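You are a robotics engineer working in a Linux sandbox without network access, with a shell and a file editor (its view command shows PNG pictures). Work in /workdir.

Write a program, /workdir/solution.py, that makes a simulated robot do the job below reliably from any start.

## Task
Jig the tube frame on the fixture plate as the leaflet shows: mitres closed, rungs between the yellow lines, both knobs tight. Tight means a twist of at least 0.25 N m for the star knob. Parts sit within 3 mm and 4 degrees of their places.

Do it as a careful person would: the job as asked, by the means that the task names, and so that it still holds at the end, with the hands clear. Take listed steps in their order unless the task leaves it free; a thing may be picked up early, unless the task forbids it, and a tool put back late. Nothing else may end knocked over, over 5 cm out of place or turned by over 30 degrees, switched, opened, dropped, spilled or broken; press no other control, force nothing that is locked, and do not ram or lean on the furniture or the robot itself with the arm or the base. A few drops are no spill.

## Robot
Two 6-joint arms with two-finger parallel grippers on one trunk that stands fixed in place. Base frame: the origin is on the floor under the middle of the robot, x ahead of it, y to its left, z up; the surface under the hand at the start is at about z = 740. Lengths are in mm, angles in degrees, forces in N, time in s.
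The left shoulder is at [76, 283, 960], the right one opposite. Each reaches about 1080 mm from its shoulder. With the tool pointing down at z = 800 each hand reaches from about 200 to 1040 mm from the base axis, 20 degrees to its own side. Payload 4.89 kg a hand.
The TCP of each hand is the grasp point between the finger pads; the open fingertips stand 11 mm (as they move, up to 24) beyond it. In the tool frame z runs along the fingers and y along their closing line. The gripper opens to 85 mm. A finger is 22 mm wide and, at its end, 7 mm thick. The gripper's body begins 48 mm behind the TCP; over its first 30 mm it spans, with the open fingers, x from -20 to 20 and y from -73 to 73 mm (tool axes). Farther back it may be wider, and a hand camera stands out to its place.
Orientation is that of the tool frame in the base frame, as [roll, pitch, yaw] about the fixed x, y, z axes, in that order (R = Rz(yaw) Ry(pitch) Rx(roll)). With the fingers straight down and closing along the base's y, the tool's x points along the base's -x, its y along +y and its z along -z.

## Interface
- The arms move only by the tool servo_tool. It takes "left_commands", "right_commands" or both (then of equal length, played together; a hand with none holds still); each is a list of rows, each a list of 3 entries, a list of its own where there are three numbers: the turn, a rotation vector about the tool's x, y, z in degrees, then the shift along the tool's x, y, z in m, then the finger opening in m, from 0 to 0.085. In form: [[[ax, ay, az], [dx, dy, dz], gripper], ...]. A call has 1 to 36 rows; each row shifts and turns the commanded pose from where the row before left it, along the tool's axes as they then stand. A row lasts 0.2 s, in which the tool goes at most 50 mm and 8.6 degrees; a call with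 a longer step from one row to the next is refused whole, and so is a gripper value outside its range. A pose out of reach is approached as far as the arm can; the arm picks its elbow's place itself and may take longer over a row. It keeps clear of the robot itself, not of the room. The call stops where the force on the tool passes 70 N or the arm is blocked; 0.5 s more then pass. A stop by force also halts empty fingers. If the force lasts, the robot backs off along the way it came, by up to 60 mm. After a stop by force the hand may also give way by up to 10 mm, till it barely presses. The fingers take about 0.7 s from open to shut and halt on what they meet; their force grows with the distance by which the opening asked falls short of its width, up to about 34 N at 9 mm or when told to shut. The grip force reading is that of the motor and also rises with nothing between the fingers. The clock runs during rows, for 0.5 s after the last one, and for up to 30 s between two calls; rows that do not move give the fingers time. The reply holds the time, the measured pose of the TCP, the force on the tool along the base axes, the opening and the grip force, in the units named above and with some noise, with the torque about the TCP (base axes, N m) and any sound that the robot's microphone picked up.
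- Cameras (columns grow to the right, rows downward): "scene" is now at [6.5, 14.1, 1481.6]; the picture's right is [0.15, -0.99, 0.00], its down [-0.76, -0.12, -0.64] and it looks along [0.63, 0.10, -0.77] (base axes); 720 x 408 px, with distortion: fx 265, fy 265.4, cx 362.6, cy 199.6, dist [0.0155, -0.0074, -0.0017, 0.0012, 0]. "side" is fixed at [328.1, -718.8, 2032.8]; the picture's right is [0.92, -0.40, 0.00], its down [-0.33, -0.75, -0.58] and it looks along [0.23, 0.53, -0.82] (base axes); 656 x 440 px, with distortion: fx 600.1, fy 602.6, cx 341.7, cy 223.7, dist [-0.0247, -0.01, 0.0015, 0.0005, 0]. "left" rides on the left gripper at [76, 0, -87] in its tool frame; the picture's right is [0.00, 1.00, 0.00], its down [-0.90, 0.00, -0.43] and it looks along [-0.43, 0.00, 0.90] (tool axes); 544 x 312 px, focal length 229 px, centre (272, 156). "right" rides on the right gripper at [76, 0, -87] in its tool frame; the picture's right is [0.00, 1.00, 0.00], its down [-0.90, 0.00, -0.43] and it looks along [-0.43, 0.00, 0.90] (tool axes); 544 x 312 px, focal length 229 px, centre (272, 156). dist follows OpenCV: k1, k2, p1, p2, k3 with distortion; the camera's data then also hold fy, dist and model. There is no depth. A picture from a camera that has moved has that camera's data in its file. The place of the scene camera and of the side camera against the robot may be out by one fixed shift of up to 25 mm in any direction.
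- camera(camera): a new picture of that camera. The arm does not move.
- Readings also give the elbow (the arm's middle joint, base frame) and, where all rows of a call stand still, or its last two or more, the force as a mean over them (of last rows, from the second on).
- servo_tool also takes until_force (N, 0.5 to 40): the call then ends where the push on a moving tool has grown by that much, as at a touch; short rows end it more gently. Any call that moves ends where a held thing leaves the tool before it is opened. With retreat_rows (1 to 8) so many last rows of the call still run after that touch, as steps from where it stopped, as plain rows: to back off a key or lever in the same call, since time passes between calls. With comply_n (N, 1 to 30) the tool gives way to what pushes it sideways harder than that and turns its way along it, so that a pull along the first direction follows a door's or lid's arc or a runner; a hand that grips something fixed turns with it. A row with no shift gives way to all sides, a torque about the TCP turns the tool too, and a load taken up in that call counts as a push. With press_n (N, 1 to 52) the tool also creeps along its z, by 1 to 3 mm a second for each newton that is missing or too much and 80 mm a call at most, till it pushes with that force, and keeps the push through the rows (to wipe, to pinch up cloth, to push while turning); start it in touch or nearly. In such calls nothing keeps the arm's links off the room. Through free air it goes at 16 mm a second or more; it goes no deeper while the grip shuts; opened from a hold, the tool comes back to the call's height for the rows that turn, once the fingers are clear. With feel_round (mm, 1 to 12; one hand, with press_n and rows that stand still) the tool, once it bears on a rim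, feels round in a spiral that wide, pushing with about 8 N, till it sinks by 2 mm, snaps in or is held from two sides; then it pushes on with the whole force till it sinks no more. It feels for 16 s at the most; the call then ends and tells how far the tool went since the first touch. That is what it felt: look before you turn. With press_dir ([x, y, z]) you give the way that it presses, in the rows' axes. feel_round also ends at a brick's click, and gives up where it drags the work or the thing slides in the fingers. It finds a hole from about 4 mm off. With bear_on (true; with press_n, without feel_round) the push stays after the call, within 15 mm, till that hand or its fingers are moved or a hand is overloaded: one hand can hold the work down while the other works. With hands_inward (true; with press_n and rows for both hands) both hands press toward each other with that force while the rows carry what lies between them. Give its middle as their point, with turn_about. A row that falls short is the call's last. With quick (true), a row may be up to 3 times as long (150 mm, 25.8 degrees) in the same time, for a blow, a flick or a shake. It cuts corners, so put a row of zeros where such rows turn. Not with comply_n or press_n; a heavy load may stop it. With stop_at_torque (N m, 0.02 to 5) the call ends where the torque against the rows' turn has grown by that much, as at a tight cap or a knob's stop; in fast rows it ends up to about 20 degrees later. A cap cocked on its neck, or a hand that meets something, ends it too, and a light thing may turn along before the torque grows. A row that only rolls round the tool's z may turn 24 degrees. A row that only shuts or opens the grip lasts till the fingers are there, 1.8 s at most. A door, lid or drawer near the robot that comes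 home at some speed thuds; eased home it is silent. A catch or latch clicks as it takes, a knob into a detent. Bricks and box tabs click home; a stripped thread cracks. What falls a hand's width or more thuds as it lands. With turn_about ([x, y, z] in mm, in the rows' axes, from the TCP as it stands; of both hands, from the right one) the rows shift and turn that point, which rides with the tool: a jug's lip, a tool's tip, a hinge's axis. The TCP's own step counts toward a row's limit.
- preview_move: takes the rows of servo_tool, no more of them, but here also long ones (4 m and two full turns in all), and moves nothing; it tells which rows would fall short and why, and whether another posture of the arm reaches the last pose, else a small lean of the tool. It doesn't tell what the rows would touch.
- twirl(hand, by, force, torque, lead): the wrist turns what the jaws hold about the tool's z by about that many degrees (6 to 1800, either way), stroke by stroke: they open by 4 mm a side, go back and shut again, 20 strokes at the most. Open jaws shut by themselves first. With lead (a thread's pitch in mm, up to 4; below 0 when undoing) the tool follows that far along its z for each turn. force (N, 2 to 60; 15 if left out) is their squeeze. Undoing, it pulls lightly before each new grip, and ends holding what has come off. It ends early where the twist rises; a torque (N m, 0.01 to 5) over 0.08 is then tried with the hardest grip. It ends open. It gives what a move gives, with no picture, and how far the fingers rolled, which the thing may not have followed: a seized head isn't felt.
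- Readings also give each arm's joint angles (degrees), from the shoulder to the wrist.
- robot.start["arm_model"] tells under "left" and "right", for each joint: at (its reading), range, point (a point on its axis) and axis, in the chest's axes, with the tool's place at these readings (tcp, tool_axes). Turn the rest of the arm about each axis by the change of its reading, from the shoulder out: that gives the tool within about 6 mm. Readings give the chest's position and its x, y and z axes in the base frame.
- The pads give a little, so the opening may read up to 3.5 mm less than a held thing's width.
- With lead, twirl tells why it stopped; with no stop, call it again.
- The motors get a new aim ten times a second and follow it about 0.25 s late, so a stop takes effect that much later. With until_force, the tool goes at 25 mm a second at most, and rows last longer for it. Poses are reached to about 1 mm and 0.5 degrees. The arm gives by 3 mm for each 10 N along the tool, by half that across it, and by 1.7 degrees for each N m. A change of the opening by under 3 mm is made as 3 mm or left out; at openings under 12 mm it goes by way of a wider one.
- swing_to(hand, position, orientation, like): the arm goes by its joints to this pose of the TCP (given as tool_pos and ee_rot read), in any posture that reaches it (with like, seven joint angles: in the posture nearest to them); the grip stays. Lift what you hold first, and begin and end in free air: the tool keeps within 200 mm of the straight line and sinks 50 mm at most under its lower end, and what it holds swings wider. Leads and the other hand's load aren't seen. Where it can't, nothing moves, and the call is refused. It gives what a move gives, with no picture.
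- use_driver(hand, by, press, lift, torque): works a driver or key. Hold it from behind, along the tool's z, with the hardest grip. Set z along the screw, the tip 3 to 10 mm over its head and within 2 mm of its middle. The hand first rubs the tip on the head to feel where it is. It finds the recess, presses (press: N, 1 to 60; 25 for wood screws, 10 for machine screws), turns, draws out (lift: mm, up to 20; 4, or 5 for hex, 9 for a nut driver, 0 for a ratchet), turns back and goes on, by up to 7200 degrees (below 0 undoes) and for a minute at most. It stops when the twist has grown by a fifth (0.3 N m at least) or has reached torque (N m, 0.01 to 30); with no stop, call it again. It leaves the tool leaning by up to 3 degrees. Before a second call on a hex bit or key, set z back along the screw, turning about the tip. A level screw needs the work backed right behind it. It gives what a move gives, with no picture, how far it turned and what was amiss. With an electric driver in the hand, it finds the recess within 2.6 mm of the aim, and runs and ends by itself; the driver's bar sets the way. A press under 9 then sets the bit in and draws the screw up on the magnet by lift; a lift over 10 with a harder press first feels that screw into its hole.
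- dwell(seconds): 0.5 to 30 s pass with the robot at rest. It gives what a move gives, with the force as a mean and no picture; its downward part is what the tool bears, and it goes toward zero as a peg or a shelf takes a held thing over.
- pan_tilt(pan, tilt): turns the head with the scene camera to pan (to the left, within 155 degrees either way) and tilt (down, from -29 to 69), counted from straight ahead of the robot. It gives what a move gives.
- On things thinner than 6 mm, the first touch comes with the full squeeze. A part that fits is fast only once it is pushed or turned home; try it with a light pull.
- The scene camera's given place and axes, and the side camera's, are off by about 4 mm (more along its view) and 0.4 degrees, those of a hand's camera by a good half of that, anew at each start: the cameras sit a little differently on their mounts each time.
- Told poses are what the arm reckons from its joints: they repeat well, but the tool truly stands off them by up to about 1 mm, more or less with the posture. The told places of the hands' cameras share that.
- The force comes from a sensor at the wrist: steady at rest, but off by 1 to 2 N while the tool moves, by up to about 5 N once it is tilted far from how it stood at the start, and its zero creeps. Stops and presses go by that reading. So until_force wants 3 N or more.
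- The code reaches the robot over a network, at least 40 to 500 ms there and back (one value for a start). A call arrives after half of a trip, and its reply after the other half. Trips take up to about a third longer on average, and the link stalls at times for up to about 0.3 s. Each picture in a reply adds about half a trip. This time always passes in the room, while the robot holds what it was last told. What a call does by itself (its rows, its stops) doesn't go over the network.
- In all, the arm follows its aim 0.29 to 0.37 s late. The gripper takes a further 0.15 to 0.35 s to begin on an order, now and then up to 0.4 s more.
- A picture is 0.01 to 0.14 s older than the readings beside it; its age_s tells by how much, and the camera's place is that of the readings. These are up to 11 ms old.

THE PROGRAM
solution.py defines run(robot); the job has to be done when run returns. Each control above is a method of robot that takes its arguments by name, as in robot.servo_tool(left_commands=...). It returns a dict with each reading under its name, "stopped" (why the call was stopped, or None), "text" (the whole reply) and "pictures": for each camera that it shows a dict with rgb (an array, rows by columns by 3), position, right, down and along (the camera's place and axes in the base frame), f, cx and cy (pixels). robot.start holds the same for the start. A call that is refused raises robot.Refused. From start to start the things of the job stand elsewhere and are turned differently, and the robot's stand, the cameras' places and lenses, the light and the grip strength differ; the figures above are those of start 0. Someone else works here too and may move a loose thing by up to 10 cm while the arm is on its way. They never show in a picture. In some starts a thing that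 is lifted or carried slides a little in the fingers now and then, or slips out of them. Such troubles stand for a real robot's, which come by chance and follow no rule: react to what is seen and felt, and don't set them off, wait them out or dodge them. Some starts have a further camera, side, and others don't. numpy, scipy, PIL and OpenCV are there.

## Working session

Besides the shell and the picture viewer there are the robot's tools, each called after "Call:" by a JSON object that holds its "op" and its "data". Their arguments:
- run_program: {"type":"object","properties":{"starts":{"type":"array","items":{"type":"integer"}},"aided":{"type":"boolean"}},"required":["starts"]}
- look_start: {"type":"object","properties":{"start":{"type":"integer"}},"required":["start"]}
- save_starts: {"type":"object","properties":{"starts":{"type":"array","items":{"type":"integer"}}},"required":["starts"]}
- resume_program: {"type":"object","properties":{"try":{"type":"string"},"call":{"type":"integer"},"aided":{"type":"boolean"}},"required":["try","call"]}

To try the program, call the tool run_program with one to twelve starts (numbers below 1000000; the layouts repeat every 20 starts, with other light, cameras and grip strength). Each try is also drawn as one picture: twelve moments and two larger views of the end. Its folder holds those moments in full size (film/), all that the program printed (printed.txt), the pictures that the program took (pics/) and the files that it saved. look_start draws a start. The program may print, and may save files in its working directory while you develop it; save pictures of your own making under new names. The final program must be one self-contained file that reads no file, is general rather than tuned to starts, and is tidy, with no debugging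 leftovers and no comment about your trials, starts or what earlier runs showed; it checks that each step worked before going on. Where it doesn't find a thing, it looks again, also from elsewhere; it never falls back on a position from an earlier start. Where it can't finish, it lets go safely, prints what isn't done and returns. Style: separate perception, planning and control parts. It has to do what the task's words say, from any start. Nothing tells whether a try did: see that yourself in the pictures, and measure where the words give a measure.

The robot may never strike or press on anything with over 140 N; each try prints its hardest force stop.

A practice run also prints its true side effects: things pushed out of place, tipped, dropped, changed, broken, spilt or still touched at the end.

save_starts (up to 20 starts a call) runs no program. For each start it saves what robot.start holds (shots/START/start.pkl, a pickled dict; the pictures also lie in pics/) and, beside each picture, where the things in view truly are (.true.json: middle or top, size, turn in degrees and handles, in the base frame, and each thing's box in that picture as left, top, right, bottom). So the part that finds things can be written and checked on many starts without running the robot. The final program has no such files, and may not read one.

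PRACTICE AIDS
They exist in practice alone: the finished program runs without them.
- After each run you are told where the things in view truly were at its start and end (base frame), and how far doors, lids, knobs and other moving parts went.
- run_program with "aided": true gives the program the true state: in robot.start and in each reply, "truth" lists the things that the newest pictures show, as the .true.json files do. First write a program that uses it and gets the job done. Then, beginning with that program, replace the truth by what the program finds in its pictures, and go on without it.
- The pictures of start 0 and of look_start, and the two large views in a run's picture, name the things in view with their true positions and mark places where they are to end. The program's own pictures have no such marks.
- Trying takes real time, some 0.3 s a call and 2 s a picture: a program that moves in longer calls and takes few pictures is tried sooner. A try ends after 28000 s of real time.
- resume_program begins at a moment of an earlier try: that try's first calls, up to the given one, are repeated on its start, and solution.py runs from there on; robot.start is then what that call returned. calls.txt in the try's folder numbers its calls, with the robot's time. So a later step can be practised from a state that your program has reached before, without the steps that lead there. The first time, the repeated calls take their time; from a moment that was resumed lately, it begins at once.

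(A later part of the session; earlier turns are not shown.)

```bash
cd /workdir && sed -n 1,330p src/3_perception.py
```

```text
# =============================================================================
# Perception: pictures, finding things in them and measuring their poses
# =============================================================================

# A fit's support is the share of the edges that were found, ends is that of its best end, seen counts the samples.
Fit = namedtuple("Fit", "pose support ends seen")
Matches = namedtuple("Matches", "points normals pixels offsets searched found")

# How far a fit may move from its first guess: shifts along x, y and z, then turns about them.
ON_SURFACE = (30, 30, 0.05, 0.02, 0.02, 20)
IN_PLACE = (2, 2, 0.05, 0.02, 0.02, 10)
UNCONSTRAINED = (30, 30, 15, 15, 15, 20)
STEADY_IN_FINGERS = (1.5, 0.4, 0.7, 0.4, 1, 0.4)
SLID_IN_FINGERS = (8, 0.4, 5, 0.5, 6, 0.5)
ARM_ERROR = (0.8, 0.8, 0.8, 0.08, 0.08, 0.08)


def ramp(values, zero, one):
    return np.clip((values - zero) / (one - zero), 0, 1)


def disc(radius):
    return cv2.getStructuringElement(cv2.MORPH_ELLIPSE, (2 * radius + 1,) * 2)


class View:
    """One picture with its camera, and maps of how much each pixel looks like each material."""

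    def __init__(self, picture, tool=None, opening=85.0, wood=None):
        axes = np.stack([picture[name] for name in ("right", "down", "along")], axis=1)
        self.told_pose = shift(*picture["position"])
        self.told_pose[:3, :3] = Rotation.from_matrix(axes).as_matrix()
        self.told_focal = np.array([picture["f"], picture.get("fy", picture["f"])], float)
        self.centre = np.array([picture["cx"], picture["cy"]]) - 0.5
        self.distortion = picture.get("dist")
        self.rgb, self.tool = np.asarray(picture["rgb"]), tool
        self.fingers = Solids() if tool is None else finger_solids(round(opening)).moved(tool)
        self.wood = self._wood_colour(wood)
        self.correct(np.zeros(7))

    def correct(self, mount):
        """Apply the camera's calibration: a twist of its mount and a change of focal length."""
        self.pose = self.told_pose @ twist_pose(mount[:6])
        self.focal = self.told_focal + mount[6]

    @property
    def eye(self):
        return self.pose[:3, 3]

    def project(self, points):
        local = (points - self.eye) @ self.pose[:3, :3]
        plane = local[:, :2] / np.maximum(local[:, 2:], 1.0)
        if self.distortion is not None:
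            k1, k2, p1, p2, k3 = self.distortion
            x, y = np.clip(plane, -2, 2).T
            r2 = x * x + y * y
            scale = 1 + r2 * (k1 + r2 * (k2 + r2 * k3))
            plane = np.c_[x * scale + 2 * p1 * x * y + p2 * (r2 + 2 * x * x),
                          y * scale + p1 * (r2 + 2 * y * y) + 2 * p2 * x * y]
        return plane * self.focal + self.centre

    def shows(self, points, border=4):
        pixels = self.project(points)
        limit = np.array(self.rgb.shape[1::-1]) - 1 - border
        ahead = (points - self.eye) @ self.pose[:3, 2] > 20
        return ahead & (pixels >= border).all(axis=1) & (pixels <= limit).all(axis=1)

    def rays(self, pixels):
        """A hand camera's lines of sight through the pixels."""
        return np.c_[(pixels - self.centre) / self.focal, np.ones(len(pixels))] @ self.pose[:3, :3].T

    def covered_by(self, solids):
        """A mask of a hand camera's pixels that look at the solids."""
        rows, columns = self.rgb.shape[:2]
        grid = np.stack(np.meshgrid(np.arange(0.5, columns, 2), np.arange(0.5, rows, 2)), -1)
        hit = solids.hide(self.eye, self.eye + 2000 * self.rays(grid.reshape(-1, 2))).reshape(grid.shape[:2])
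        return hit.repeat(2, 0).repeat(2, 1)[:rows, :columns]

    def sample(self, image, pixels):
        where = [pixels[..., 1], pixels[..., 0]]
        if image.ndim == 2:
            return map_coordinates(image, where, order=1, mode="nearest")
        return np.stack([map_coordinates(image[..., c], where, order=1, mode="nearest") for c in range(3)], -1)

    @cached_property
    def colour(self):
        return cv2.GaussianBlur(self.rgb.astype(np.float32), (0, 0), 0.6)

    @cached_property
    def paleness(self):
        """High on bare steel, lower on wood, paint and the plate."""
        red, blue = self.colour[..., 0], self.colour[..., 2]
        return np.minimum(red, blue) - 0.25 * red

    @cached_property
    def _logs(self):
        """Warmth (red over blue), redness (red over green) and brightness, as logarithms."""
        red, green, blue = np.moveaxis(np.log(cv2.GaussianBlur(self.rgb.astype(np.float32), (0, 0), 0.9) + 6), 2, 0)
        return np.stack([red - blue, red - green, (red + green + blue) / 3], -1)

    def _wood_colour(self, known):
        """The table's colour in this picture, which the other colours are measured against."""
        warmth, redness, brightness = np.moveaxis(self._logs, 2, 0)
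        wood = (warmth > 0.35) & (warmth < 1.2) & (redness > 0.1) & (redness < 0.5) & (brightness > 4.0)
        if known is not None:
            wood &= np.abs(warmth - known[0]) < 0.15
        if wood.mean() < 0.1:
            return np.array([0.6, 0.22, 4.7]) if known is None else known
        return np.median(self._logs[wood], axis=0)

    @cached_property
    def tones(self):
        warmth, redness, brightness = np.moveaxis(self._logs - self.wood.astype(np.float32), 2, 0)
        blue = ramp(warmth, -0.6, -1.0)
        grey = ramp(warmth, -0.08, -0.26) * (1 - blue)
        nearby = cv2.medianBlur(np.uint8(np.clip(brightness[::4, ::4] * 60 + 160, 0, 255)), 31)
        contrast = brightness - (cv2.resize(nearby, brightness.shape[::-1]).astype(np.float32) - 160) / 60
        dark = ramp(np.minimum(contrast, brightness + 0.2), -0.35, -0.8)
        hollow = cv2.morphologyEx(brightness, cv2.MORPH_BLACKHAT, disc(7))
        return {"blue": blue,
                "red": ramp(redness, 0.25, 0.7),
                "brass": ramp(warmth, 0.15, 0.45) * ramp(redness, 0.45, 0.25),
                "bore": ramp(hollow, 0.1, 0.4),
                "steel": grey * ramp(brightness, -0.6, -0.3),
                "plate": grey * ramp(brightness, 0.25, -0.15),
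                "paper": grey * ramp(brightness, 0.1, 0.35),
                "black": dark * ramp(redness, 0.4, 0.2) * (1 - blue)}


def edge_choice(view, shape, pose, coarse):
    """The edge samples to look for, those of them that have to show, and the directions that lead out of the part."""
    eye = apply(inverse(pose), view.eye)
    rays = eye - shape.points
    rays /= np.linalg.norm(rays, axis=1, keepdims=True)
    facing_a, facing_b = (shape.face_a * rays).sum(1), (shape.face_b * rays).sum(1)
    if shape.tone == "steel":
        rise_a, rise_b = shape.face_a @ pose[2, :3], shape.face_b @ pose[2, :3]
        up_a, up_b = rise_a > rise_a.max() - 1e-6, rise_b > rise_a.max() - 1e-6
        on_top = (up_a != up_b) & (np.where(up_a, facing_a, facing_b) > 0.1)
        return on_top, on_top, np.where(up_a[:, None], shape.face_b, shape.face_a)
    silhouette, outward = facing_a * facing_b < 0, shape.face_a + shape.face_b
    if coarse:
        return silhouette & ~shape.is_peg, silhouette, outward
    pixels_deep = shape.depth * view.focal[0] / np.linalg.norm(eye - shape.points, axis=1)
    front = np.maximum(facing_a, facing_b)
    distinct = np.where(silhouette, front, np.minimum(facing_a, facing_b)) * pixels_deep > 3
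    marks = shape.is_mark & (facing_a > 0.25)
    return distinct | marks, silhouette | marks, outward


def match_edges(view, shape, pose, others, reach, coarse):
    """Search across each visible edge sample, up to reach pixels, for the edge in the picture."""
    chosen, needed, outward = edge_choice(view, shape, pose, coarse)
    points = apply(pose, shape.points)
    chosen = chosen & view.shows(points)
    blockers = shape.solids.grown(-0.4).moved(pose) + others + view.fingers.grown(1.0)
    chosen[chosen] = ~blockers.hide(view.eye, points[chosen])
    points, outward = points[chosen], outward[chosen] @ pose[:3, :3].T
    pixels = view.project(points)
    along = view.project(points + 0.1 * shape.tangents[chosen] @ pose[:3, :3].T) - pixels
    along /= np.linalg.norm(along, axis=1, keepdims=True) + 1e-12
    normals = along[:, ::-1] * (1, -1)
    normals *= np.where(((view.project(points + 0.1 * outward) - pixels) * normals).sum(1) < 0, -1, 1)[:, None]
    steps = np.arange(-reach - 1, reach + 1.01, 0.5)
    grid = (pixels[:, None, None] + steps[:, None, None] * normals[:, None, None]
            + np.array([-1, 0, 1])[:, None] * along[:, None, None])
    if coarse:
        profile = view.sample(view.tones[shape.tone], grid).mean(axis=2)
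        slope, least = profile[:, :-2] - profile[:, 2:], 0.06
    elif shape.tone == "steel":
        profile = view.sample(view.paleness, grid).mean(axis=2)
        slope, least = profile[:, :-2] - profile[:, 2:], 2.0
    else:
        profile = view.sample(view.colour, grid).mean(axis=2)
        slope, least = np.linalg.norm(profile[:, :-2] - profile[:, 2:], axis=2), 4.0
    steps = steps[2:-2]
    before, here, after = slope[:, :-2], slope[:, 1:-1], slope[:, 2:]
    strength = np.where((here >= before) & (here >= after) & (here > least), here, 0)
    best = np.argmax(strength * np.exp(-0.8 * (steps / reach) ** 2), axis=1)
    row = np.arange(len(best))
    found = strength[row, best] > 0
    before, here, after = before[row, best], here[row, best], after[row, best]
    offsets = steps[best] + 0.25 * (before - after) / np.minimum(before - 2 * here + after, -1e-6)
    numbers = np.flatnonzero(chosen)
    return Matches(shape.points[numbers[found]], normals[found], (pixels + offsets[:, None] * normals)[found],
                   offsets[found], numbers[needed[chosen]], numbers[found & needed[chosen] & (np.abs(offsets) < 1)])


def solve_pose(pose, prior, frame, spread, views, matches, scale):
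    """Robust Gauss-Newton steps on the edge distances; spread weighs twists in frame from the prior pose."""
    stiffness = 1 / np.array(spread, float) ** 2
    for _ in range(3):
        hessian = np.diag(stiffness)
        gradient = stiffness * pose_twist(inverse(frame) @ pose @ inverse(prior) @ frame)
        for view, match in zip(views, matches):
            points = apply(pose, match.points)
            errors = ((view.project(points) - match.pixels) * match.normals).sum(1)
            local = (points - view.eye) @ view.pose[:3, :3]
            pull = match.normals * view.focal / local[:, 2:]
            pull = np.c_[pull, -(pull * local[:, :2]).sum(1) / local[:, 2]] @ view.pose[:3, :3].T @ frame[:3, :3]
            rows = np.c_[pull, np.radians(np.cross(apply(inverse(frame), points), pull))]
            weights = 1 / (1 + (errors / scale) ** 2)
            hessian += rows.T @ (rows * weights[:, None])
            gradient += rows.T @ (errors * weights)
        pose = frame @ twist_pose(-np.linalg.solve(hessian, gradient)) @ inverse(frame) @ pose
    return pose


def fit_shape(shape, pose, views, others, spread, frame=None, coarse=(), fine=(2.5, 2, 2)):
    """Refine a pose on the edges in the views: first on the material's outline, then on fine edges."""
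    frame = shift(*apply(pose, shape.middle)) if frame is None else frame
    prior = pose
    for reach, is_coarse in [(r, True) for r in coarse] + [(r, False) for r in fine]:
        matches = [match_edges(view, shape, pose, others, reach, is_coarse) for view in views]
        pose = solve_pose(pose, prior, frame, spread, views, matches, max(0.5, reach / 4))
    matches = [match_edges(view, shape, pose, others, 2, False) for view in views]
    searched = np.concatenate([match.searched for match in matches])
    tried, hits = Counter(shape.edge_ids[searched]), Counter(shape.edge_ids[np.concatenate([m.found for m in matches])])
    shares = {edge: hits[edge] / count for edge, count in tried.items() if count >= 4}
    ends = [shares.get(edge, 0) for edge in set(shape.edge_ids[np.abs(shape.tangents[:, 0]) < 0.9])]
    return Fit(pose, float(np.mean(list(shares.values()) or [0])), max(ends), len(searched))


def refit(shape, pose, views, others, spread=ON_SURFACE):
    """The best fit near a pose, sought over short and over longer distances; a far one has to be clearly better."""
    starts = [pose @ turn(Z, yaw) for yaw in ((0, 20, -20) if shape is KNOB else (0,))]
    fits = [fit_shape(shape, start, views, others, spread, coarse=coarse, fine=(3, 2, 2))
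            for coarse in ((), (6, 3), (14, 8, 4)) for start in starts]
    moves = [np.linalg.norm(apply(fit.pose - pose, shape.middle)) for fit in fits]
    merits = [fit.support - np.clip(0.04 * (move - 1.5), 0, 0.15) for fit, move in zip(fits, moves)]
    fit = next(fit for fit, merit in zip(fits, merits) if merit > max(merits) - 0.04)
    step = 360 / shape.turns
    return fit._replace(pose=fit.pose @ turn(Z, step * round(yaw_of(inverse(fit.pose) @ pose) / step)))


def is_sure(shape, fit, least=0.6):
    """Whether a fit stands on enough edges; a tube also needs an end, or it may lie anywhere along its line."""
    return fit.seen > 24 and fit.support > least and (shape.tone != "steel" or fit.ends > 0.5)


def is_confirmed(shape, fit, views, others, least):
    """Whether a fit is sure in all views together, or in most of them singly; far from the plate they differ by mm."""
    if is_sure(shape, fit, least) or fit.support < 0.45:
        return is_sure(shape, fit, least)
    singles = [fit_shape(shape, fit.pose, [view], others, ARM_ERROR, fine=(3, 2)) for view in views]
    votes = [is_sure(shape, single, 0.85) for single in singles if single.seen > 24]
    return sum(votes) >= max(2, 0.7 * len(votes))


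class TopMap:
    """The views' evidence for one material, projected onto a level plane."""

    def __init__(self, views, tone, height, centre, reach, hidden=Solids(), cell=2.0):
        self.cell, self.origin = cell, np.asarray(centre[:2], float) - reach
        count = int(2 * reach / cell) + 1
        grid = np.mgrid[:count, :count][::-1].reshape(2, -1).T * cell + self.origin
        points = np.c_[grid, np.full(len(grid), height)]
        samples, lit = [], np.zeros(len(points), bool)
        for view in views:
            shown = np.flatnonzero(view.shows(points))
            samples.append((shown, view.sample(view.tones[tone], view.project(points[shown]))))
            lit[shown] |= samples[-1][1] > 0.2
        total, weight = np.zeros(len(points)), np.zeros(len(points))
        for view, (shown, values) in zip(views, samples):
            keep = lit[shown]
            keep[keep] = ~(hidden + view.fingers.grown(2.0)).hide(view.eye, points[shown[keep]])
            share = (300 / np.linalg.norm(points[shown[keep]] - view.eye, axis=1)) ** 4
            total[shown[keep]] += share * values[keep]
            weight[shown[keep]] += share
        self.value = (total / np.maximum(weight, 1e-12)).reshape(count, count).astype(np.float32)

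    def _pixels(self, polygon, origin):
        return [np.int32(np.round((polygon - origin) / self.cell * 16))]

    def erase(self, polygon):
        cv2.fillPoly(self.value, self._pixels(polygon, self.origin), 0, shift=4)

    def mean(self, polygon):
        mask = cv2.fillPoly(np.zeros(self.value.shape, np.uint8), self._pixels(polygon, self.origin), 1, shift=4)
        return float(self.value[mask > 0].mean()) if mask.any() else 0.0

    def peaks(self, polygon, yaws, count, least, surround=None, ring=8.0):
        """The best (score, x, y, yaw) for a polygon that is full of the material, with none around it."""
        rows, columns = np.nonzero(self.value > 0.3)
        if not len(rows):
            return []
        half = int((np.linalg.norm(polygon if surround is None else surround, axis=1).max() + ring) / self.cell) + 2
        top, left = max(rows.min() - 15, 0), max(columns.min() - 15, 0)
        value = self.value[top:rows.max() + 16, left:columns.max() + 16]
        best, best_yaw = np.zeros_like(value), np.zeros_like(value)
        blank, origin = np.zeros((2 * half + 1,) * 2, np.uint8), -half * self.cell
        for yaw in yaws:
            spin = turn(Z, yaw)[:2, :2].T
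            inside = cv2.fillPoly(blank.copy(), self._pixels(polygon @ spin, origin), 1, shift=4)
            outer = (cv2.dilate(inside, disc(int(ring / self.cell))) if surround is None
                     else cv2.fillPoly(inside.copy(), self._pixels(surround @ spin, origin), 1, shift=4))
            kernel = inside / inside.sum() - (outer - inside) / (outer - inside).sum()
            score = cv2.filter2D(value, -1, kernel.astype(np.float32), borderType=cv2.BORDER_CONSTANT)
            best_yaw[score > best] = yaw
            best = np.maximum(best, score)
        rows, columns = np.nonzero((best == cv2.dilate(best, np.ones((9, 9)))) & (best > least))
        found = [(float(best[r, c]), *(self.origin + self.cell * np.array([c + left, r + top])), float(best_yaw[r, c]))
                 for r, c in zip(rows, columns)]
        return sorted(found, reverse=True)[:count]


def footprint(shape, pose):
    return apply(pose, np.c_[shape.outline, np.zeros(len(shape.outline))])[:, :2]


def gap_to(others, shape, pose):
    """A part's distance from the table and the other things; negative where it would reach into them."""
    points = apply(pose, np.vstack([shape.skin, shape.body[0].mean(axis=0)]))
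    return min(others.distance(points).min(), points[:, 2].min() - TABLE_Z)


def material_share(shape, pose, views, others):
    """How much of what the views show of a part's skin looks like its material."""
    points, values = apply(pose, shape.skin), []
    for view in views:
        blockers = shape.solids.grown(-1.5).moved(pose) + others + view.fingers
        shown = points[view.shows(points) & ~blockers.hide(view.eye, points)]
        values += list(view.sample(view.tones[shape.tone], view.project(shown)))
    return np.mean(values or [0])


def find_upright(shape, views, surface, centre, reach, others, count):
    """Up to count things of this shape that stand on the surface within reach of the centre."""
```

```bash
cd /workdir && sed -n 331,606p src/3_perception.py
```

```text
    height = surface + shape.height
    top = TopMap(views, shape.tone, height, centre, reach + shape.radius, others.grown(0.5))
    yaws = np.arange(0, 360 / shape.turns, np.clip(np.degrees(5 / shape.radius), 2, 10))
    middle, fits = shape.middle[:2], []
    for _, x, y, yaw in top.peaks(shape.outline - middle, yaws, count + 12, 0.22):
        pose = flat_pose(x, y, height, yaw) @ shift(*-middle)
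        if top.mean(footprint(shape, pose)) < 0.4:
            continue
        fit = fit_shape(shape, pose, views, others, ON_SURFACE, coarse=(8, 5, 3))
        covered = top.mean(footprint(shape, fit.pose)) > 0.45
        if covered and gap_to(others, shape, fit.pose) > -4 and is_confirmed(shape, fit, views, others, 0.7):
            fits.append(fit)
            top.erase(footprint(shape, fit.pose))
    return sorted(fits, key=lambda fit: -fit.support)[:count]


def guess_plate(views, centre, reach):
    """The plate's rough pose from its dark rectangle, or None."""
    top = TopMap(views, "plate", TABLE_Z + PLATE.height, centre, reach, cell=5.0)
    peaks = top.peaks(PLATE.outline, np.arange(-90, 90, 2), 1, 0.35, ring=20)
    return flat_pose(*peaks[0][1:3], TABLE_Z + PLATE.height, peaks[0][3]) if peaks else None


def measure_plate(views, centre):
    """The plate's pose from close views, or None."""
    guess = guess_plate(views, centre, 330)
    if guess is None:
        return None
    fit = fit_shape(PLATE, guess, views, Solids(), (30, 30, 5, 0.5, 0.5, 10), coarse=(8, 4), fine=(5, 3, 2))
    return flat_pose(*fit.pose[:2, 3], guess[2, 3], yaw_of(fit.pose)) if is_sure(PLATE, fit) else None


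def register_plate(view, plate, others, spread=ARM_ERROR, fine=(3, 2, 2)):
    """The plate's pose as this one picture has it."""
    return fit_shape(PLATE, plate, [view], others + STUD_SOLIDS.grown(1.0).moved(plate), spread, view.pose, fine=fine)


def calibrate(views, plate):
    """A hand camera's mount and the plate's pose, from pictures of the plate at several hand turns."""
    studs = STUD_SOLIDS.grown(1.0).moved(plate)
    seen = [register_plate(view, plate, Solids(), (4, 4, 4, 0.5, 0.5, 0.5), (8, 5, 3, 2)).pose for view in views]
    matches = [match_edges(view, PLATE, pose, studs, 2, False) for view, pose in zip(views, seen)]

    def errors(values):
        pose = plate @ flat_pose(*values[7:])
        distances = []
        for view, match in zip(views, matches):
            view.correct(values[:7])
            distances.append(((view.project(apply(pose, match.points)) - match.pixels) * match.normals).sum(1))
        distances = np.concatenate(distances)
        distances /= (1 + (distances / 0.6) ** 2) ** 0.25
        return np.r_[distances, values / (3, 3, 3, 0.4, 0.4, 0.4, 0.7, 30, 30, 0.5, 10)]

    values = least_squares(errors, np.zeros(11), x_scale="jac").x
    for view in views:
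        view.correct(values[:7])
    return values[:7], plate @ flat_pose(*values[7:])


def find_leaflet(views, plate):
    """The pose of the middle of the leaflet's foot, its x pointing away from the plate; or None."""
    top = TopMap(views, "paper", TABLE_Z + 2, apply(plate, (280, 0, 0)), 420, PLATE.solids.moved(plate), cell=3.0)
    yaws = yaw_of(plate) + np.arange(-25, 25.1, 1.0)
    peaks = top.peaks(rectangle(5, 210) + (5, 0), yaws, 1, 0.3, surround=rectangle(12, 225) - (2, 0))
    return flat_pose(*peaks[0][1:3], TABLE_Z, peaks[0][3]) if peaks else None


def fit_held(shape, in_hand, view):
    """The held part's pose in this picture; it may have slid or swung between the pads."""
    pose, pads = view.tool @ in_hand, view.tool @ shift(z=14)
    spin = np.r_[np.zeros(5), 15 * (shape is KNOB)]
    steady, *slid = [fit_shape(shape, pose, [view], Solids(), spread + spin, pads, coarse, fine=(3, 2, 2))
                     for spread, coarse in ((STEADY_IN_FINGERS, ()), (SLID_IN_FINGERS, (6, 3)),
                                            (SLID_IN_FINGERS, (14, 8, 4)))]
    slid = max(slid, key=lambda fit: fit.support)
    return slid if slid.support > steady.support + 0.08 else steady


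def blind_spots(view, bench, tone):
    """The pixels that show a known thing which looks like this material; the bare plate is as dark as a knob."""
    alike = sum((part.solids for part in bench.parts if part.shape.tone == tone), bench.leaflet + view.fingers)
    mask = view.covered_by(alike.grown(3.0))
    if tone == "black":
        mask |= view.covered_by(bench.fixed.grown(3.0)) & ~view.covered_by(bench.solids_of_parts())
    return mask


class Evidence:
    """What the hand cameras' views show of one material, apart from the things that are known to look like it."""

    def __init__(self, views, bench, tone):
        self.views = views
        self.maps = [np.where(blind_spots(view, bench, tone), 0, cv2.GaussianBlur(view.tones[tone], (0, 0), 1.2) - 0.45)
                     for view in views]

    def at(self, points):
        """For each view and point: positive where the material shows, negative where it doesn't, else zero."""
        values = np.zeros((len(self.views), len(points)))
        for view, image, row in zip(self.views, self.maps, values):
            pixels = np.round(view.project(points)).astype(int)
            shown = ((pixels >= 0) & (pixels < image.shape[::-1])).all(axis=1)
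            row[shown] = image[pixels[shown, 1], pixels[shown, 0]]
        return np.where(points[:, 2] > TABLE_Z - 2, values, -0.5)

    def overlap(self, points, normals):
        """How much each sample of a face adds to the overlap of a thing's picture with the material."""
        facing = [np.maximum(((view.eye - points) * normals).sum(1), 0) / np.linalg.norm(view.eye - points, axis=1)
                  for view in self.views]
        return (self.at(points) * facing).sum(0)

    def seeds(self, centre, reach, count, random):
        """The points within reach of the centre where the material most likely is."""
        points = [np.empty((0, 3))]
        for view, image in zip(self.views, self.maps):
            pixels = np.argwhere(image > 0.05)[:, ::-1]
            rays = view.rays(pixels[random.integers(len(pixels), size=6000)] if len(pixels) else pixels)
            heights = TABLE_Z + random.uniform(5, 90, len(rays))
            points.append(view.eye + rays * ((heights - view.eye[2]) / np.minimum(rays[:, 2], -0.05))[:, None])
        points = np.vstack(points)
        points = points[np.linalg.norm((points - centre)[:, :2], axis=1) < reach]
        return points[np.argsort(-self.at(points).sum(0) - random.uniform(0, 1, len(points)))[:count]]

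    def spots(self, centre, reach, count):
        """The likeliest points for the material that lie well apart."""
        points, spots = self.seeds(centre, reach, 20000, np.random.default_rng(0)), []
        while len(points) and len(spots) < count:
            spots.append(points[0])
            points = points[np.linalg.norm((points - points[0])[:, :2], axis=1) > 100]
        return spots


def face_samples(shape, count, random):
    """Points spread evenly over the faces of a shape's body, from its middle, and their normals."""
    hulls = [ConvexHull(piece) for piece in shape.body]
    triangles = np.vstack([hull.points[hull.simplices] for hull in hulls])
    areas = np.linalg.norm(np.cross(triangles[:, 1] - triangles[:, 0], triangles[:, 2] - triangles[:, 0]), axis=1)
    chosen = np.searchsorted(np.cumsum(areas) / areas.sum(), (np.arange(count) + 0.5) / count)
    points = (random.dirichlet((1, 1, 1), count)[:, :, None] * triangles[chosen]).sum(1)
    normals = np.vstack([hull.equations[:, :3] for hull in hulls])[chosen]
    keep = normals[:, 2] > 0.9 if shape.tone == "steel" else shape.solids.distance(points + normals) > 0
    return points[keep] - shape.middle, normals[keep]


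def rough_poses(shape, evidence, centre, reach, count):
    """Distinct poses in which the shape covers its material, by a random search from many seeds.

    A tube mirrors the table in its sides, so only its upper face counts.
    """
    random = np.random.default_rng(0)
    middles = evidence.seeds(centre, reach, 300, random)
    if not len(middles):
        return []
    steel = shape.tone == "steel"
    probes, normals = face_samples(shape, 300 if steel else 140, random)
    turns = Rotation.from_quat(random.normal(size=(len(middles), 4)) * ((0, 0, 1, 1) if steel else 1))

    def score(middles, turns):
        axes = turns.as_matrix().transpose(0, 2, 1)
        overlap = evidence.overlap((middles[:, None] + probes @ axes).reshape(-1, 3), (normals @ axes).reshape(-1, 3))
        return overlap.reshape(len(middles), -1).mean(1) - 10 * (steel & (axes[:, 2, 2] < 0.72))

    scores = score(middles, turns)
    for size in np.geomspace(0.6 * shape.radius, 1.0, 130):
        moved = middles + random.normal(size=middles.shape) * size * random.uniform(0, 0.7, (len(middles), 1))
        swing = random.normal(size=middles.shape) * size / shape.radius * random.uniform(0, 1.5, (len(middles), 1))
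        turned = Rotation.from_rotvec(swing) * turns
        new = score(moved, turned)
        better = new > scores
        middles[better], scores[better] = moved[better], new[better]
        turns = Rotation.from_quat(np.where(better[:, None], turned.as_quat(), turns.as_quat()))
    poses = []
    for i in np.argsort(-scores):
        pose = shift(*middles[i]) @ turn(turns[i].as_rotvec(degrees=True), 1.0) @ shift(*-shape.middle)
        corners = apply(pose, shape.corners)
        if len(poses) < count and all(np.abs(corners - apply(other, shape.corners)).max() > 9 for other in poses):
            poses.append(pose)
    return poses


def knob_guesses(bench, views, centre, reach):
    """Poses for a fallen knob. On the dark plate it may stand out by its brass hub or its bore alone."""
    guesses = rough_poses(KNOB, Evidence(views, bench, "black"), centre, reach, 12)
    axes = [turn(Z, 137.5 * k) @ turn(X, np.degrees(np.arccos(1 - k / 24))) for k in range(49)]
    guesses += [shift(*apply(star, KNOB.middle)) @ axis @ shift(*-KNOB.middle) for star in guesses[:1] for axis in axes]
    hubs = rough_poses(HUB, Evidence(views, bench, "brass"), centre, reach, 24)
    guesses += [hub @ rolled(HUB, roll) @ shift(z=KNOB.depth) for hub in hubs for roll in (0, 180)]
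    height = bench.plate[2, 3] + KNOB.height
    bores = TopMap(views, "bore", height, bench.plate[:3, 3], 200, bench.solids(), cell=1.5)
    for _, x, y, _ in bores.peaks(circle(0, 0, 4.5, 12), [0], 3, 0.3, ring=6):
        guesses += [flat_pose(x, y, height, yaw) for yaw in (0, 30)]
        guesses += [flat_pose(x, y, height, yaw) @ turn(X, 42) for yaw in range(0, 360, 45)]
    return guesses


def find_fallen(shape, bench, views, centre, reach):
    """The best fit for a part that may lie any way up, on the table or on other things; or None."""
    others, guesses = bench.solids(), [part.pose for part in bench.gone if part.shape is shape]
    if shape is KNOB:
        guesses += knob_guesses(bench, views, centre, reach)
        coarse, fine, least = (), (6, 5, 4, 3, 2, 2), 0.5
    else:
        mitred = shape in (LONG, SHORT)
        lyings = [rolled(shape, roll) for roll in (0, 90, 270)] + [turn(Z, 180)] if mitred else [np.eye(4)]
        guesses += rough_poses(shape, Evidence(views, bench, shape.tone), centre, reach, 32 // len(lyings))
        guesses = [pose @ lying for pose in guesses for lying in lyings]
        coarse, fine, least = (6, 4, 3), (3, 2, 2, 2), 0.64
    fits = [fit_shape(shape, pose, views, others, UNCONSTRAINED, coarse=coarse, fine=fine) for pose in guesses]
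    global LAST; LAST = fits  # DBG
    for fit in sorted(fits, key=lambda fit: -fit.support):
        if (fit.seen > 90 and abs(gap_to(others, shape, fit.pose)) < 4
                and is_confirmed(shape, fit, views, others, least + 15 / fit.seen)
                and material_share(shape, fit.pose, views, others) > 0.2):
            return fit._replace(pose=fit.pose @ rolled(BAR, 180)) if shape is BAR and tilt_of(fit.pose) > 90 else fit
    return None


def seek_fallen(shape, bench, views, centre, reach):
    """Look for a fallen part over a whole area, then spot by spot, as sheen or the floor may outdo it; or None."""
    spots = Evidence(views, bench, shape.tone).spots(centre, reach, int(reach / 45))
    areas = [(centre, reach)] + [(spot, 60) for spot in spots]
    return next(filter(None, (find_fallen(shape, bench, views, *area) for area in areas)), None)


def tie_to_plate(bench, view):
    """Correct the view's place so that the plate, if it shows, stands where the bench has it."""
    fit = register_plate(view, bench.plate, bench.solids_of_parts().grown(1.0))
    if is_sure(PLATE, fit) and fit.seen > 80:
        view.pose = bench.plate @ inverse(fit.pose) @ view.pose


def fit_known(bench, part, views):
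    """A known part's fit; on the plate, the edges that butt against its neighbours are left out."""
    if part.on_table or tilt_of(part.pose) > 5:
        return refit(part.shape, part.pose, views, bench.solids(part))
    return refit(part.shape, part.pose, views, bench.solids_of_parts(part).grown(2.5), IN_PLACE)


def find_missing_parts(bench, views, centre, reach, fallen=True):
    """Add to the bench the missing parts that the views show within reach of the centre."""
    for shape in filter(bench.missing, PART_SHAPES):
        fits = find_upright(shape, views, TABLE_Z, centre, reach, bench.solids(), bench.missing(shape))
        print("  found", shape.name, [(apply(f.pose, shape.middle)[:2].round(), round(f.support, 2)) for f in fits])  # DBG
        if fallen and (not fits or fits[0].support < 0.9):
            fit = (find_fallen if fits else seek_fallen)(shape, bench, views, centre, reach)
            if fit: print("  fallen", shape.name, apply(fit.pose, shape.middle).round(1), "tilt %.1f" % tilt_of(fit.pose), "s%.2f w%.2f n%d" % fit[1:])  # DBG
            if fit and (not fits or fit.support > fits[0].support + 0.04 and tilt_of(fit.pose) > 5):
                fits = [fit]
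        bench.parts += [Part(shape, fit.pose) for fit in fits]


def update_bench(bench, views, centre, reach):
    """Measure anew the parts that the views show, and look for those that have gone.

    A seated part that can't be made out keeps its place unless it turns up elsewhere.
    """
    for view in views:
        tie_to_plate(bench, view)
    gone = []
    for part in bench.parts:
        if np.linalg.norm((part.middle - centre)[:2]) < reach + part.shape.radius and not bench.is_clamped(part):
            fit = fit_known(bench, part, views)
            print("     check", part.shape.name, part.middle.round(), pose_twist(inverse(part.pose) @ fit.pose), "s%.2f w%.2f n%d" % fit[1:])  # DBG
            if fit.seen > 24 and fit.support < (0.45 if part.place else 0.7):
                gone.append(part)
            elif fit.seen > 60:
                part.pose = fit.pose
                if part.place and not bench.fills(part.pose, part.place, leeway=1.15):
                    part.place = None
    for part in gone:
        bench.lose(part)
    find_missing_parts(bench, views, centre, reach)
    bench.note_seated()
    for part in gone:
        if bench.missing(part.shape) and any(place is part.place for place in bench.open_places()):
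            bench.parts.append(part)
VERBOSE = False  # DBG
```

```bash
cd /workdir && cat src/4_planning.py
```

```text
# =============================================================================
# Planning: reach, clearance, grasps and routes
# =============================================================================

# A grasp's tool is where the hand goes, held is where it is on the part once the pads have squared that up.
# A leg takes a part to a target pose: into its place or, without a place, onto the table.
Grip = namedtuple("Grip", "width depth steepest seating other")
Grasp = namedtuple("Grasp", "tool held width opening cost seats")
Leg = namedtuple("Leg", "part hand grasp target place cost")
Drag = namedtuple("Drag", "part hand tool offset cost")


def from_either_end(*offsets):
    return [(sign * offset, 0, yaw) for offset in offsets for sign, yaw in ((-1, 0), (1, 180))]


# Holds are (x, y, yaw) on the part, best first. From a seating hold the camera sees the part's holes, or looks
# straight down on its end.
GRIPS = {
    STOP: Grip(24, 17, 24, [(28, 0, 0), (0, 28, 90), (34, 0, 0), (0, 34, 90)],
               [(30, 0, 180), (0, 30, 270), (42, 0, 0), (0, 42, 90), (42, 0, 180), (0, 42, 270)]),
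    LONG: Grip(25, 20, 0, from_either_end(66), from_either_end(0, 30, -30, -60)),
    SHORT: Grip(25, 14, 0, from_either_end(-4), from_either_end(22, -22, 42, -42)),
    RUNG: Grip(25, 16, 0, from_either_end(-19), from_either_end(0, 20, 40, -40)),
    BAR: Grip(26, 10, 16, from_either_end(5, 18), from_either_end(-15, 35, -35, 55)),
    KNOB: Grip(39, 15, 0, [(0, 0, yaw) for yaw in range(0, 360, 30)], [])}

# Ways into the fit, as (x, y, z, tilt) of the part's underside from its place. A long tube or a rung goes in with
# one end first and is pushed toward that end, which makes room for the other. A short tube slides in from
# outside over the stops, so that its mitres centre it.
WAYS_IN = {
    STOP: [(0, 0, 14, 0)],
    LONG: [(-3, -3, 32, 2), (-3, -3, 20, 2), (0.6, -3, 20, 2), (0.6, -3, 13, 0), (0, -3, 13, 0)],
    SHORT: [(0, 4, 30, 0), (0, 4, 22.5, 0), (0, -0.3, 22.5, 0)],
    RUNG: [(-3, 0, 34, 4.5), (-3, 0, 25, 4.5), (0.8, 0, 25, 4.5), (0.8, 0, 19, 0), (0, 0, 19, 0)],
    BAR: [(0, 0, 25, 0)],
    KNOB: [(0, 0, 13, 0)]}

# How far across its place a tube is pushed once it is down: a long one out against the stops, a short one in,
# which closes its mitres.
SNUG = {LONG: 4.0, SHORT: -1.2}

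# How a fallen part can be set down on its way back to upright. The first ones end upright: a tube or bar that lay
# on its side is let go so far over that it tips the rest of the way.
UPRIGHT = [np.eye(4)]
TIPPING = [turn(X, 33), turn(X, -33)]
ON_SIDE = [turn(X, 90), turn(X, -90)]
ON_BACK = [turn(X, 180)]
RESTS = {STOP: (UPRIGHT, [turn(X, 90), turn(Y, -90)], ON_BACK),
         KNOB: (UPRIGHT, [turn(X, 90) @ turn(Z, yaw) for yaw in range(0, 360, 30)], ON_BACK),
         LONG: (TIPPING, ON_SIDE), SHORT: (TIPPING, ON_SIDE), BAR: (TIPPING, ON_SIDE), RUNG: ([],)}

# Where a part is aimed, from its measured place, at each try to seat it.
NUDGES = ((0, 0), (0, 0), (0.8, 0), (-0.8, 0), (0, 0.8), (0, -0.8))

LOOK_HEIGHT = 75.0
STEEPEST_LEAN = 60.0
FARTHEST_ACROSS = 300.0
CARRY_GAP = 14.0
CARRY_DROOP = 0.1


class Kinematics:
    """Reach and wrist roll of one arm, from the joint model that the robot gives."""

    def __init__(self, start, hand):
        model = start["arm_model"][hand]
        points, axes = np.array(model["point"]), np.array(model["axis"])
        across = unit(axes[1])
        self.base = points[0] + start["chest position"]
        self.span = sum(np.linalg.norm(np.cross(points[b] - points[a], across)) for a, b in ((1, 3), (3, 4)))
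        self.offset = (points[5] - points[0]) @ across
        self.link = abs((points[6] - points[5]) @ axes[5])
        self.tool = abs((np.array(model["tcp"]) - points[5]) @ axes[6])

    def wrist(self, pose):
        """The wrist's distance from the shoulder, the angle of the last joint and the height of the forearm's end."""
        wrist = pose[:3, 3] - self.tool * pose[:3, 2] - self.base
        bearing = np.arctan2(wrist[1], wrist[0]) - np.arcsin(np.clip(self.offset / np.hypot(*wrist[:2]), -1, 1))
        across = np.array([-np.sin(bearing), np.cos(bearing), 0])
        axis = unit(np.cross(pose[:3, 2], across))
        return (np.linalg.norm(wrist - self.link * axis - self.offset * across),
                np.degrees(np.arctan2(axis @ pose[:3, 1], -axis @ pose[:3, 0])),
                self.base[2] + wrist[2] - self.link * axis[2] - TABLE_Z)

    def slack(self, pose):
        """How far the pose is from the arm's limits, in mm of stretch; negative out of reach."""
        stretch, roll, height = self.wrist(pose)
        return min(stretch - 230, self.span - 7 - stretch, 2 * (170 - abs(roll)), 2 * (height - 130))

    def within_reach(self, pose):
        """The pose, drawn toward the shoulder as far as that is needed."""
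        while self.wrist(pose)[0] > self.span - 9:
            pose = shift(*(5 * unit((self.base - pose[:3, 3]) * (1, 1, 0.2)))) @ pose
        return pose

    def line(self, start, goal, step, angle=8.2):
        """Poses on a straight line that swing about the vertical the way the wrist allows."""
        change = goal[:3, :3] @ start[:3, :3].T
        swing = np.degrees(np.arctan2(change[1, 0] - change[0, 1], change[0, 0] + change[1, 1]))
        lean = Rotation.from_matrix(turn(Z, -swing)[:3, :3] @ change).as_rotvec(degrees=True)
        travel = goal[:3, 3] - start[:3, 3]

        def at(share):
            pose = turn(Z, share * swing) @ turn(lean, share) @ start
            pose[:3, 3] = start[:3, 3] + share * travel
            return pose

        rolls = [self.wrist(at(share))[1] for share in np.linspace(0, 1, 5)]
        if np.abs(np.diff(rolls)).max() > 180:
            swing -= np.copysign(360, swing)
        count = int(max(np.linalg.norm(travel) / step, np.hypot(swing, np.linalg.norm(lean)) / angle)) + 1
        return [at(share) for share in np.arange(1, count + 1) / count]


@lru_cache(maxsize=None)
def grasps_of(shape):
    """The ways to grip a part, cheapest first. Poses are the tool's in the part's frame."""
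    grip, grasps = GRIPS[shape], []
    for rank, (x, y, yaw) in enumerate(grip.seating + grip.other):
        for pitch in (0, 8, -8, 16, 24, 32, 40):
            depth = grip.depth - 11 * abs(np.sin(np.radians(pitch)))
            lead = 0.35 * depth * np.tan(np.radians(pitch))
            tip = apply(flat_pose(x, y, -depth, yaw), (lead, 0, 0))
            held = hand_pose(tip, yaw, pitch) @ shift(z=-tip_reach(grip.width))
            own = shape.solids.distance(apply(held, hand_skin(grip.width + 8))).min()
            if own < 2.5:
                continue
            seats = rank < len(grip.seating) and abs(pitch) <= grip.steepest
            for roll in (0, 5, -5, 10, -10):
                lift = 22 * abs(np.sin(np.radians(roll)))
                tool = hand_pose(tip + lift * Z, yaw, pitch, roll) @ shift(z=-tip_reach(grip.width))
                for spare, price in ((18, 0), (12, 1), (7, 3)):
                    cost = rank // 2 * (shape is not KNOB) + abs(pitch) / 5 + abs(roll) * grip.depth / 20 + price
                    grasps.append(Grasp(tool, held, grip.width, grip.width + spare, cost, seats and not roll))
    return sorted(grasps, key=lambda grasp: grasp.cost)


@lru_cache(maxsize=None)
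def turning_grasps_of(shape):
    """The ways to grip a part that lies on its side or its back."""
    width, pitches, middle = GRIPS[shape].width, range(-180, 180, 15), -shape.depth / 2
    if shape is KNOB:
        holds = [(hand_pose((0, 0, middle), yaw, pitch) @ shift(aside, 0, beyond), width, price)
                 for yaw, pitch in product(range(0, 360, 30), pitches)
                 for aside, beyond, price in ((0, 6, 0), (0, -2, 2), (7, -2, 4), (-7, -2, 4))]
        holds += [(hand_pose((0, 0, -shape.depth - 5), yaw, pitch) @ shift(z=2), 20, 5)
                  for yaw, pitch in product(range(0, 360, 30), pitches)]
        holds += [(hand_pose(shape.middle, yaw, 90) @ turn(Z, end) @ shift(z=4), shape.height, 6)
                  for yaw, end in product(range(0, 360, 15), (90, -90))]
    elif shape is STOP:
        holds = [(hand_pose((x, y, middle), yaw + end, pitch) @ shift(z=beyond), width, price)
                 for x, y, yaw in ((32, 0, 0), (0, 32, 90), (48, 0, 0), (0, 48, 90))
                 for end, pitch in product((0, 180), pitches) for beyond, price in ((6, 0), (-2, 2))]
    else:
        height = shape.outline[:, 1].max() + middle - 8
        holds = [(rolled(shape, roll) @ hand_pose((x, y, height), yaw), shape.depth, 0)
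                 for roll in (90, -90) for x, y, yaw in from_either_end(0, 25, -25)]
    grasps = []
    for tip, width, price in holds:
        tool = tip @ shift(z=-tip_reach(width))
        if shape.solids.distance(apply(tool, hand_skin(width + 8))).min() > 1.5:
            for spare, extra in ((18, 0), (10, 2)):
                grasps.append(Grasp(tool, tool, width, width + spare, price + extra, False))
    return grasps


def backed_off(tool):
    """The pose from which the hand looks at what it grips with the tool's pose."""
    return raised(tool @ shift(z=-30), LOOK_HEIGHT - 30)


def way_in(shape, target):
    """The part's poses on its way into the fit."""
    underside = shift(z=-shape.height)
    return [target @ shift(x, y, z) @ underside @ turn(Y, tilt) @ inverse(underside)
            for x, y, z, tilt in WAYS_IN[shape]]


def fingertips_on(point, yaw, pitch):
    """The tool pose that sets the lowest edge of the shut fingertips on the point."""
    return hand_pose(point, yaw, pitch) @ shift(-11 * np.sign(pitch), 0, -tip_reach(0))


def carried_skin(shape, in_hand):
    """Points on a held part in the tool frame, with room for its ends to droop."""
    lever = np.linalg.norm(shape.skin[:, :2] - inverse(in_hand)[:2, 3], axis=1)
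    return apply(in_hand, np.vstack([shape.skin, shape.skin - np.outer(CARRY_DROOP * lever, Z)]))


class Planner:
    """Chooses parts, hands, grasps and routes."""

    def __init__(self, bench, kinematics):
        self.bench, self.kinematics = bench, kinematics
        self.failures = Counter()

    def note_failure(self, leg):
        """Make the leg's hand and hold dearer, so that another one gets its turn."""
        self.failures[leg.part.shape, leg.hand, leg.grasp.held.tobytes()] += 1

    def strain(self, hand, tool):
        """A price for working near the arm's limits; None where the tool can't come down on this pose."""
        if tilt_of(tool) < 180 - STEEPEST_LEAN or SIDE[hand] * tool[1, 3] < -FARTHEST_ACROSS:
            return None
        slack = min(self.kinematics[hand].slack(pose) for pose in (tool, backed_off(tool)))
        return None if slack < 0 else 3 * np.exp(-slack / 15) + (self.kinematics[hand].wrist(tool)[1] / 300) ** 2

    def has_room(self, tool, openings, part, margin):
        """Whether the hand keeps clear of the table and of all things but the part."""
        points = np.vstack([apply(tool, hand_skin(opening)) for opening in openings])
        return points[:, 2].min() > TABLE_Z + 0.8 and self.bench.clearance(points, part) > margin

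    def picks(self, part, pose, grasps, margin=3.0):
        """Each (cost, hand, grasp) that can take the part at this pose; a wide opening is used where room is ample."""
        taken = set()
        for grasp in grasps:
            if id(grasp.tool) in taken:
                continue
            tool = pose @ grasp.tool
            strains = {hand: self.strain(hand, tool) for hand in HANDS}
            if any(strain is not None for strain in strains.values()):
                ample = margin + max(grasp.opening - grasp.width - 10, 0) / 2.5
                if self.has_room(tool, (grasp.opening, grasp.width), part, ample):
                    taken.add(id(grasp.tool))
                    for hand, strain in strains.items():
                        if strain is not None:
                            failures = self.failures[part.shape, hand, grasp.held.tobytes()]
                            yield grasp.cost + strain + 2 * failures, hand, grasp

    def put_cost(self, part, hand, tool, width):
        """The price of letting the part go with the tool at this pose; None where that can't be done."""
        strain = self.strain(hand, tool)
        return strain if strain is not None and self.has_room(tool, (width + 8,), part, 1.5) else None

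    def can_seat(self, leg, in_hand):
        """Whether the part can still be seated as it lies in the fingers; a knob has to turn about the tool's axis."""
        if leg.part.shape is KNOB:
            middle = apply(in_hand, KNOB.middle)
            if np.hypot(*middle[:2]) > 2.5 or tilt_of(in_hand @ leg.grasp.held) > 3:
                return False
        return self.put_cost(leg.part, leg.hand, leg.target @ inverse(in_hand), leg.grasp.width) is not None

    def direct(self, part, pose, place):
        """The best leg that takes the part from this pose to its place, or None."""
        best = None
        for cost, hand, grasp in self.picks(part, pose, [grasp for grasp in grasps_of(part.shape) if grasp.seats]):
            if best and grasp.cost >= best.cost:
                break
            for target in self.bench.targets(place):
                extra = self.put_cost(part, hand, target @ grasp.held, grasp.width)
                if extra is not None and (best is None or cost + extra < best.cost):
                    best = Leg(part, hand, grasp, target, place, cost + extra)
        return best

    def free_spots(self, part, rest=np.eye(4)):
        """Poses for the part on the free table before the plate, nearest to the middle first."""
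        shape = part.shape
        lying = rest @ shift(*-shape.middle)
        height = TABLE_Z - apply(lying, shape.corners)[:, 2].min()
        for y in (0, -90, 90, -180, 180, -270, 270):
            for yaw in np.arange(0, 360 / (shape.turns if tilt_of(rest) == 0 else 1), 30):
                pose = flat_pose(self.bench.plate[0, 3] - 215, y, height, yaw) @ lying
                if self.bench.clearance(apply(pose, shape.skin), part) > 22:
                    yield pose

    def staged(self, part, place):
        """The best leg that sets the part down where a second leg can take it to its place, or None."""
        picks = sorted(self.picks(part, part.pose, grasps_of(part.shape)), key=lambda pick: pick[0])
        best, tried = None, 0
        for spot in self.free_spots(part) if picks else ():
            onward = self.direct(part, spot, place)
            for cost, hand, grasp in picks if onward else ():
                if best and cost + onward.cost >= best.cost:
                    break
                extra = self.put_cost(part, hand, spot @ grasp.held, grasp.width)
                if extra is not None and (best is None or cost + extra + onward.cost < best.cost):
                    best = Leg(part, hand, grasp, spot, None, cost + extra + onward.cost)
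            tried += best is not None
            if tried > 8:
                break
        return best

    def turning_legs(self, part, pose, picks, rests):
        """The best leg to each of some free spots where the part would rest in these ways, the cheapest first."""
        def lean(tool):
            return (180 - tilt_of(tool)) ** 2 / 300

        legs = []
        for spot in [spot for rest in rests for spot in islice(self.free_spots(part, rest), 12)]:
            options = [Leg(part, hand, grasp, spot, None, cost + lean(pose @ grasp.tool) + lean(spot @ grasp.held))
                       for cost, hand, grasp in picks]
            for leg in sorted(options, key=lambda leg: leg.cost):
                tool = raised(spot, 3 * (rests is TIPPING)) @ leg.grasp.held
                extra = self.put_cost(part, leg.hand, tool, leg.grasp.width)
                if extra is not None:
                    legs.append(leg._replace(cost=leg.cost + extra))
                    break
        return sorted(legs, key=lambda leg: leg.cost)

    def righting(self, part, pose=None, most_legs=3):
        """The first of the fewest legs that stand a fallen part upright again, or None."""
        pose = part.pose if pose is None else pose
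        picks = list(self.picks(part, pose, turning_grasps_of(part.shape), margin=1.5))
        if not picks:
            return None
        upright, *between = RESTS[part.shape]
        finishing = self.turning_legs(part, pose, picks, upright)
        if finishing or most_legs == 1:
            return next(iter(finishing), None)
        halfway = [leg for rests in between for leg in self.turning_legs(part, pose, picks, rests)[:3]]
        for count, leg in product(range(1, most_legs), halfway):
            if self.righting(part, leg.target, count):
                return leg
        return None

    def resting_spot(self, part, hand, in_hand, width):
        """A free spot where the hand can set down what it holds, or None."""
        return next((spot for spot in self.free_spots(part)
                     if self.put_cost(part, hand, raised(spot, 8) @ inverse(in_hand), width) is not None), None)

    def drag(self, part):
        """A slide under the fingertips that brings the part to where it can be gripped, or None."""
        skin = apply(part.pose, part.shape.skin)
        room = min(self.bench.clearance(skin, part) - 1, 8)
        grasps = grasps_of(part.shape) if tilt_of(part.pose) < 45 else turning_grasps_of(part.shape)
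        top = skin[np.argmin(np.linalg.norm(skin - (part.middle + 40 * Z), axis=1))]
        tools = [fingertips_on(top, yaw, pitch) for pitch in (0, 16, 32, 40) for yaw in (0, 45, -45, 90, -90)]
        for distance, yaw in product((40, 80, 120, 180), yaw_of(part.pose) + np.arange(0, 360, 45)):
            moves = [shift(*step * heading(yaw)) for step in range(0, distance + 1, 20)]
            if any(self.bench.clearance(apply(move, skin), part) < room for move in moves[1:]):
                continue
            if not self.bench.is_inside(apply(moves[-1], part.middle)):
                continue
            if not any(cost < 8 for cost, _, _ in self.picks(part, moves[-1] @ part.pose, grasps)):
                continue
            for tool, hand in product(tools, HANDS):
                if all(self.strain(hand, move @ tool) is not None and self.has_room(move @ tool, (0,), part, 3.0)
                       for move in moves):
                    return Drag(part, hand, tool, distance * heading(yaw), distance)
        return None

    def clearing(self, part):
        """A step that takes a stray part off the plate, or None."""
        place = next(place for place in self.bench.open_places() if place.shape is part.shape)
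        return self.staged(part, place) or self.righting(part) or self.drag(part)

    def next_step(self, place):
        """The next leg or drag toward filling the place, or None. Fallen parts are cleared first."""
        for part in self.bench.strays():
            if part.shape is not place.shape and (step := self.clearing(part)):
                return step
        loose = self.bench.loose(place.shape)
        plans = (lambda part: self.direct(part, part.pose, place), lambda part: self.staged(part, place))
        for parts, more in (([part for part in loose if not part.on_table], (self.righting, self.drag)), (loose, ())):
            for plan in plans + more:
                steps = [step for step in map(plan, parts) if step]
                if steps:
                    return min(steps, key=lambda step: step.cost)
        return next(filter(None, map(self.drag, loose)), None)

    def lift_needed(self, pose, points, floor, part):
        """How far the pose has to be raised to keep the points over the floor and clear of all things."""
        points = apply(pose, points)
        lift = max(0.0, floor - points[:, 2].min())
        while (lack := CARRY_GAP - self.bench.clearance(points + lift * Z, part)) > 0:
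            lift += max(lack, 4.0)
        return lift

    def route(self, hand, start, goal, opening, part=None, in_hand=None):
        """Waypoints that keep just clear of the things below, so that a slip ends in a short fall; or None."""
        kinematics, points = self.kinematics[hand], hand_skin(round(opening))
        floor = TABLE_Z + 60
        if part is not None:
            skin = carried_skin(part.shape, in_hand)
            points, floor = np.vstack([points, skin]), TABLE_Z + 22 - 0.7 * CARRY_DROOP * part.shape.radius
        routes = []
        for detour in (0, 90, 200):
            drawn = [shift(*detour * unit((kinematics.base - end[:3, 3]) * (1, 1, 0))) @ end for end in (start, goal)]
            corners = [start, *drawn, goal] if detour else [start, goal]
            poses = [start] + [pose for a, b in zip(corners, corners[1:]) for pose in kinematics.line(a, b, 22)]
            lifts = np.array([self.lift_needed(pose, points, floor, part) for pose in poses])
            apart = np.abs(np.subtract.outer(np.arange(len(poses)), np.arange(len(poses))))
            lifts = (lifts - 12 * np.maximum(apart - 1, 0)).max(axis=1)
            poses = [kinematics.within_reach(raised(pose, lift)) for pose, lift in zip(poses, lifts)]
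            if all(kinematics.slack(pose) > -4 and self.bench.clearance(apply(pose, points), part) > CARRY_GAP / 2
                   for pose in poses[1:]):
                routes.append((lifts.max() + detour / 4, poses + [goal]))
                if lifts.max() < 110:
                    break
        return min(routes, key=lambda route: route[0])[1] if routes else None
```

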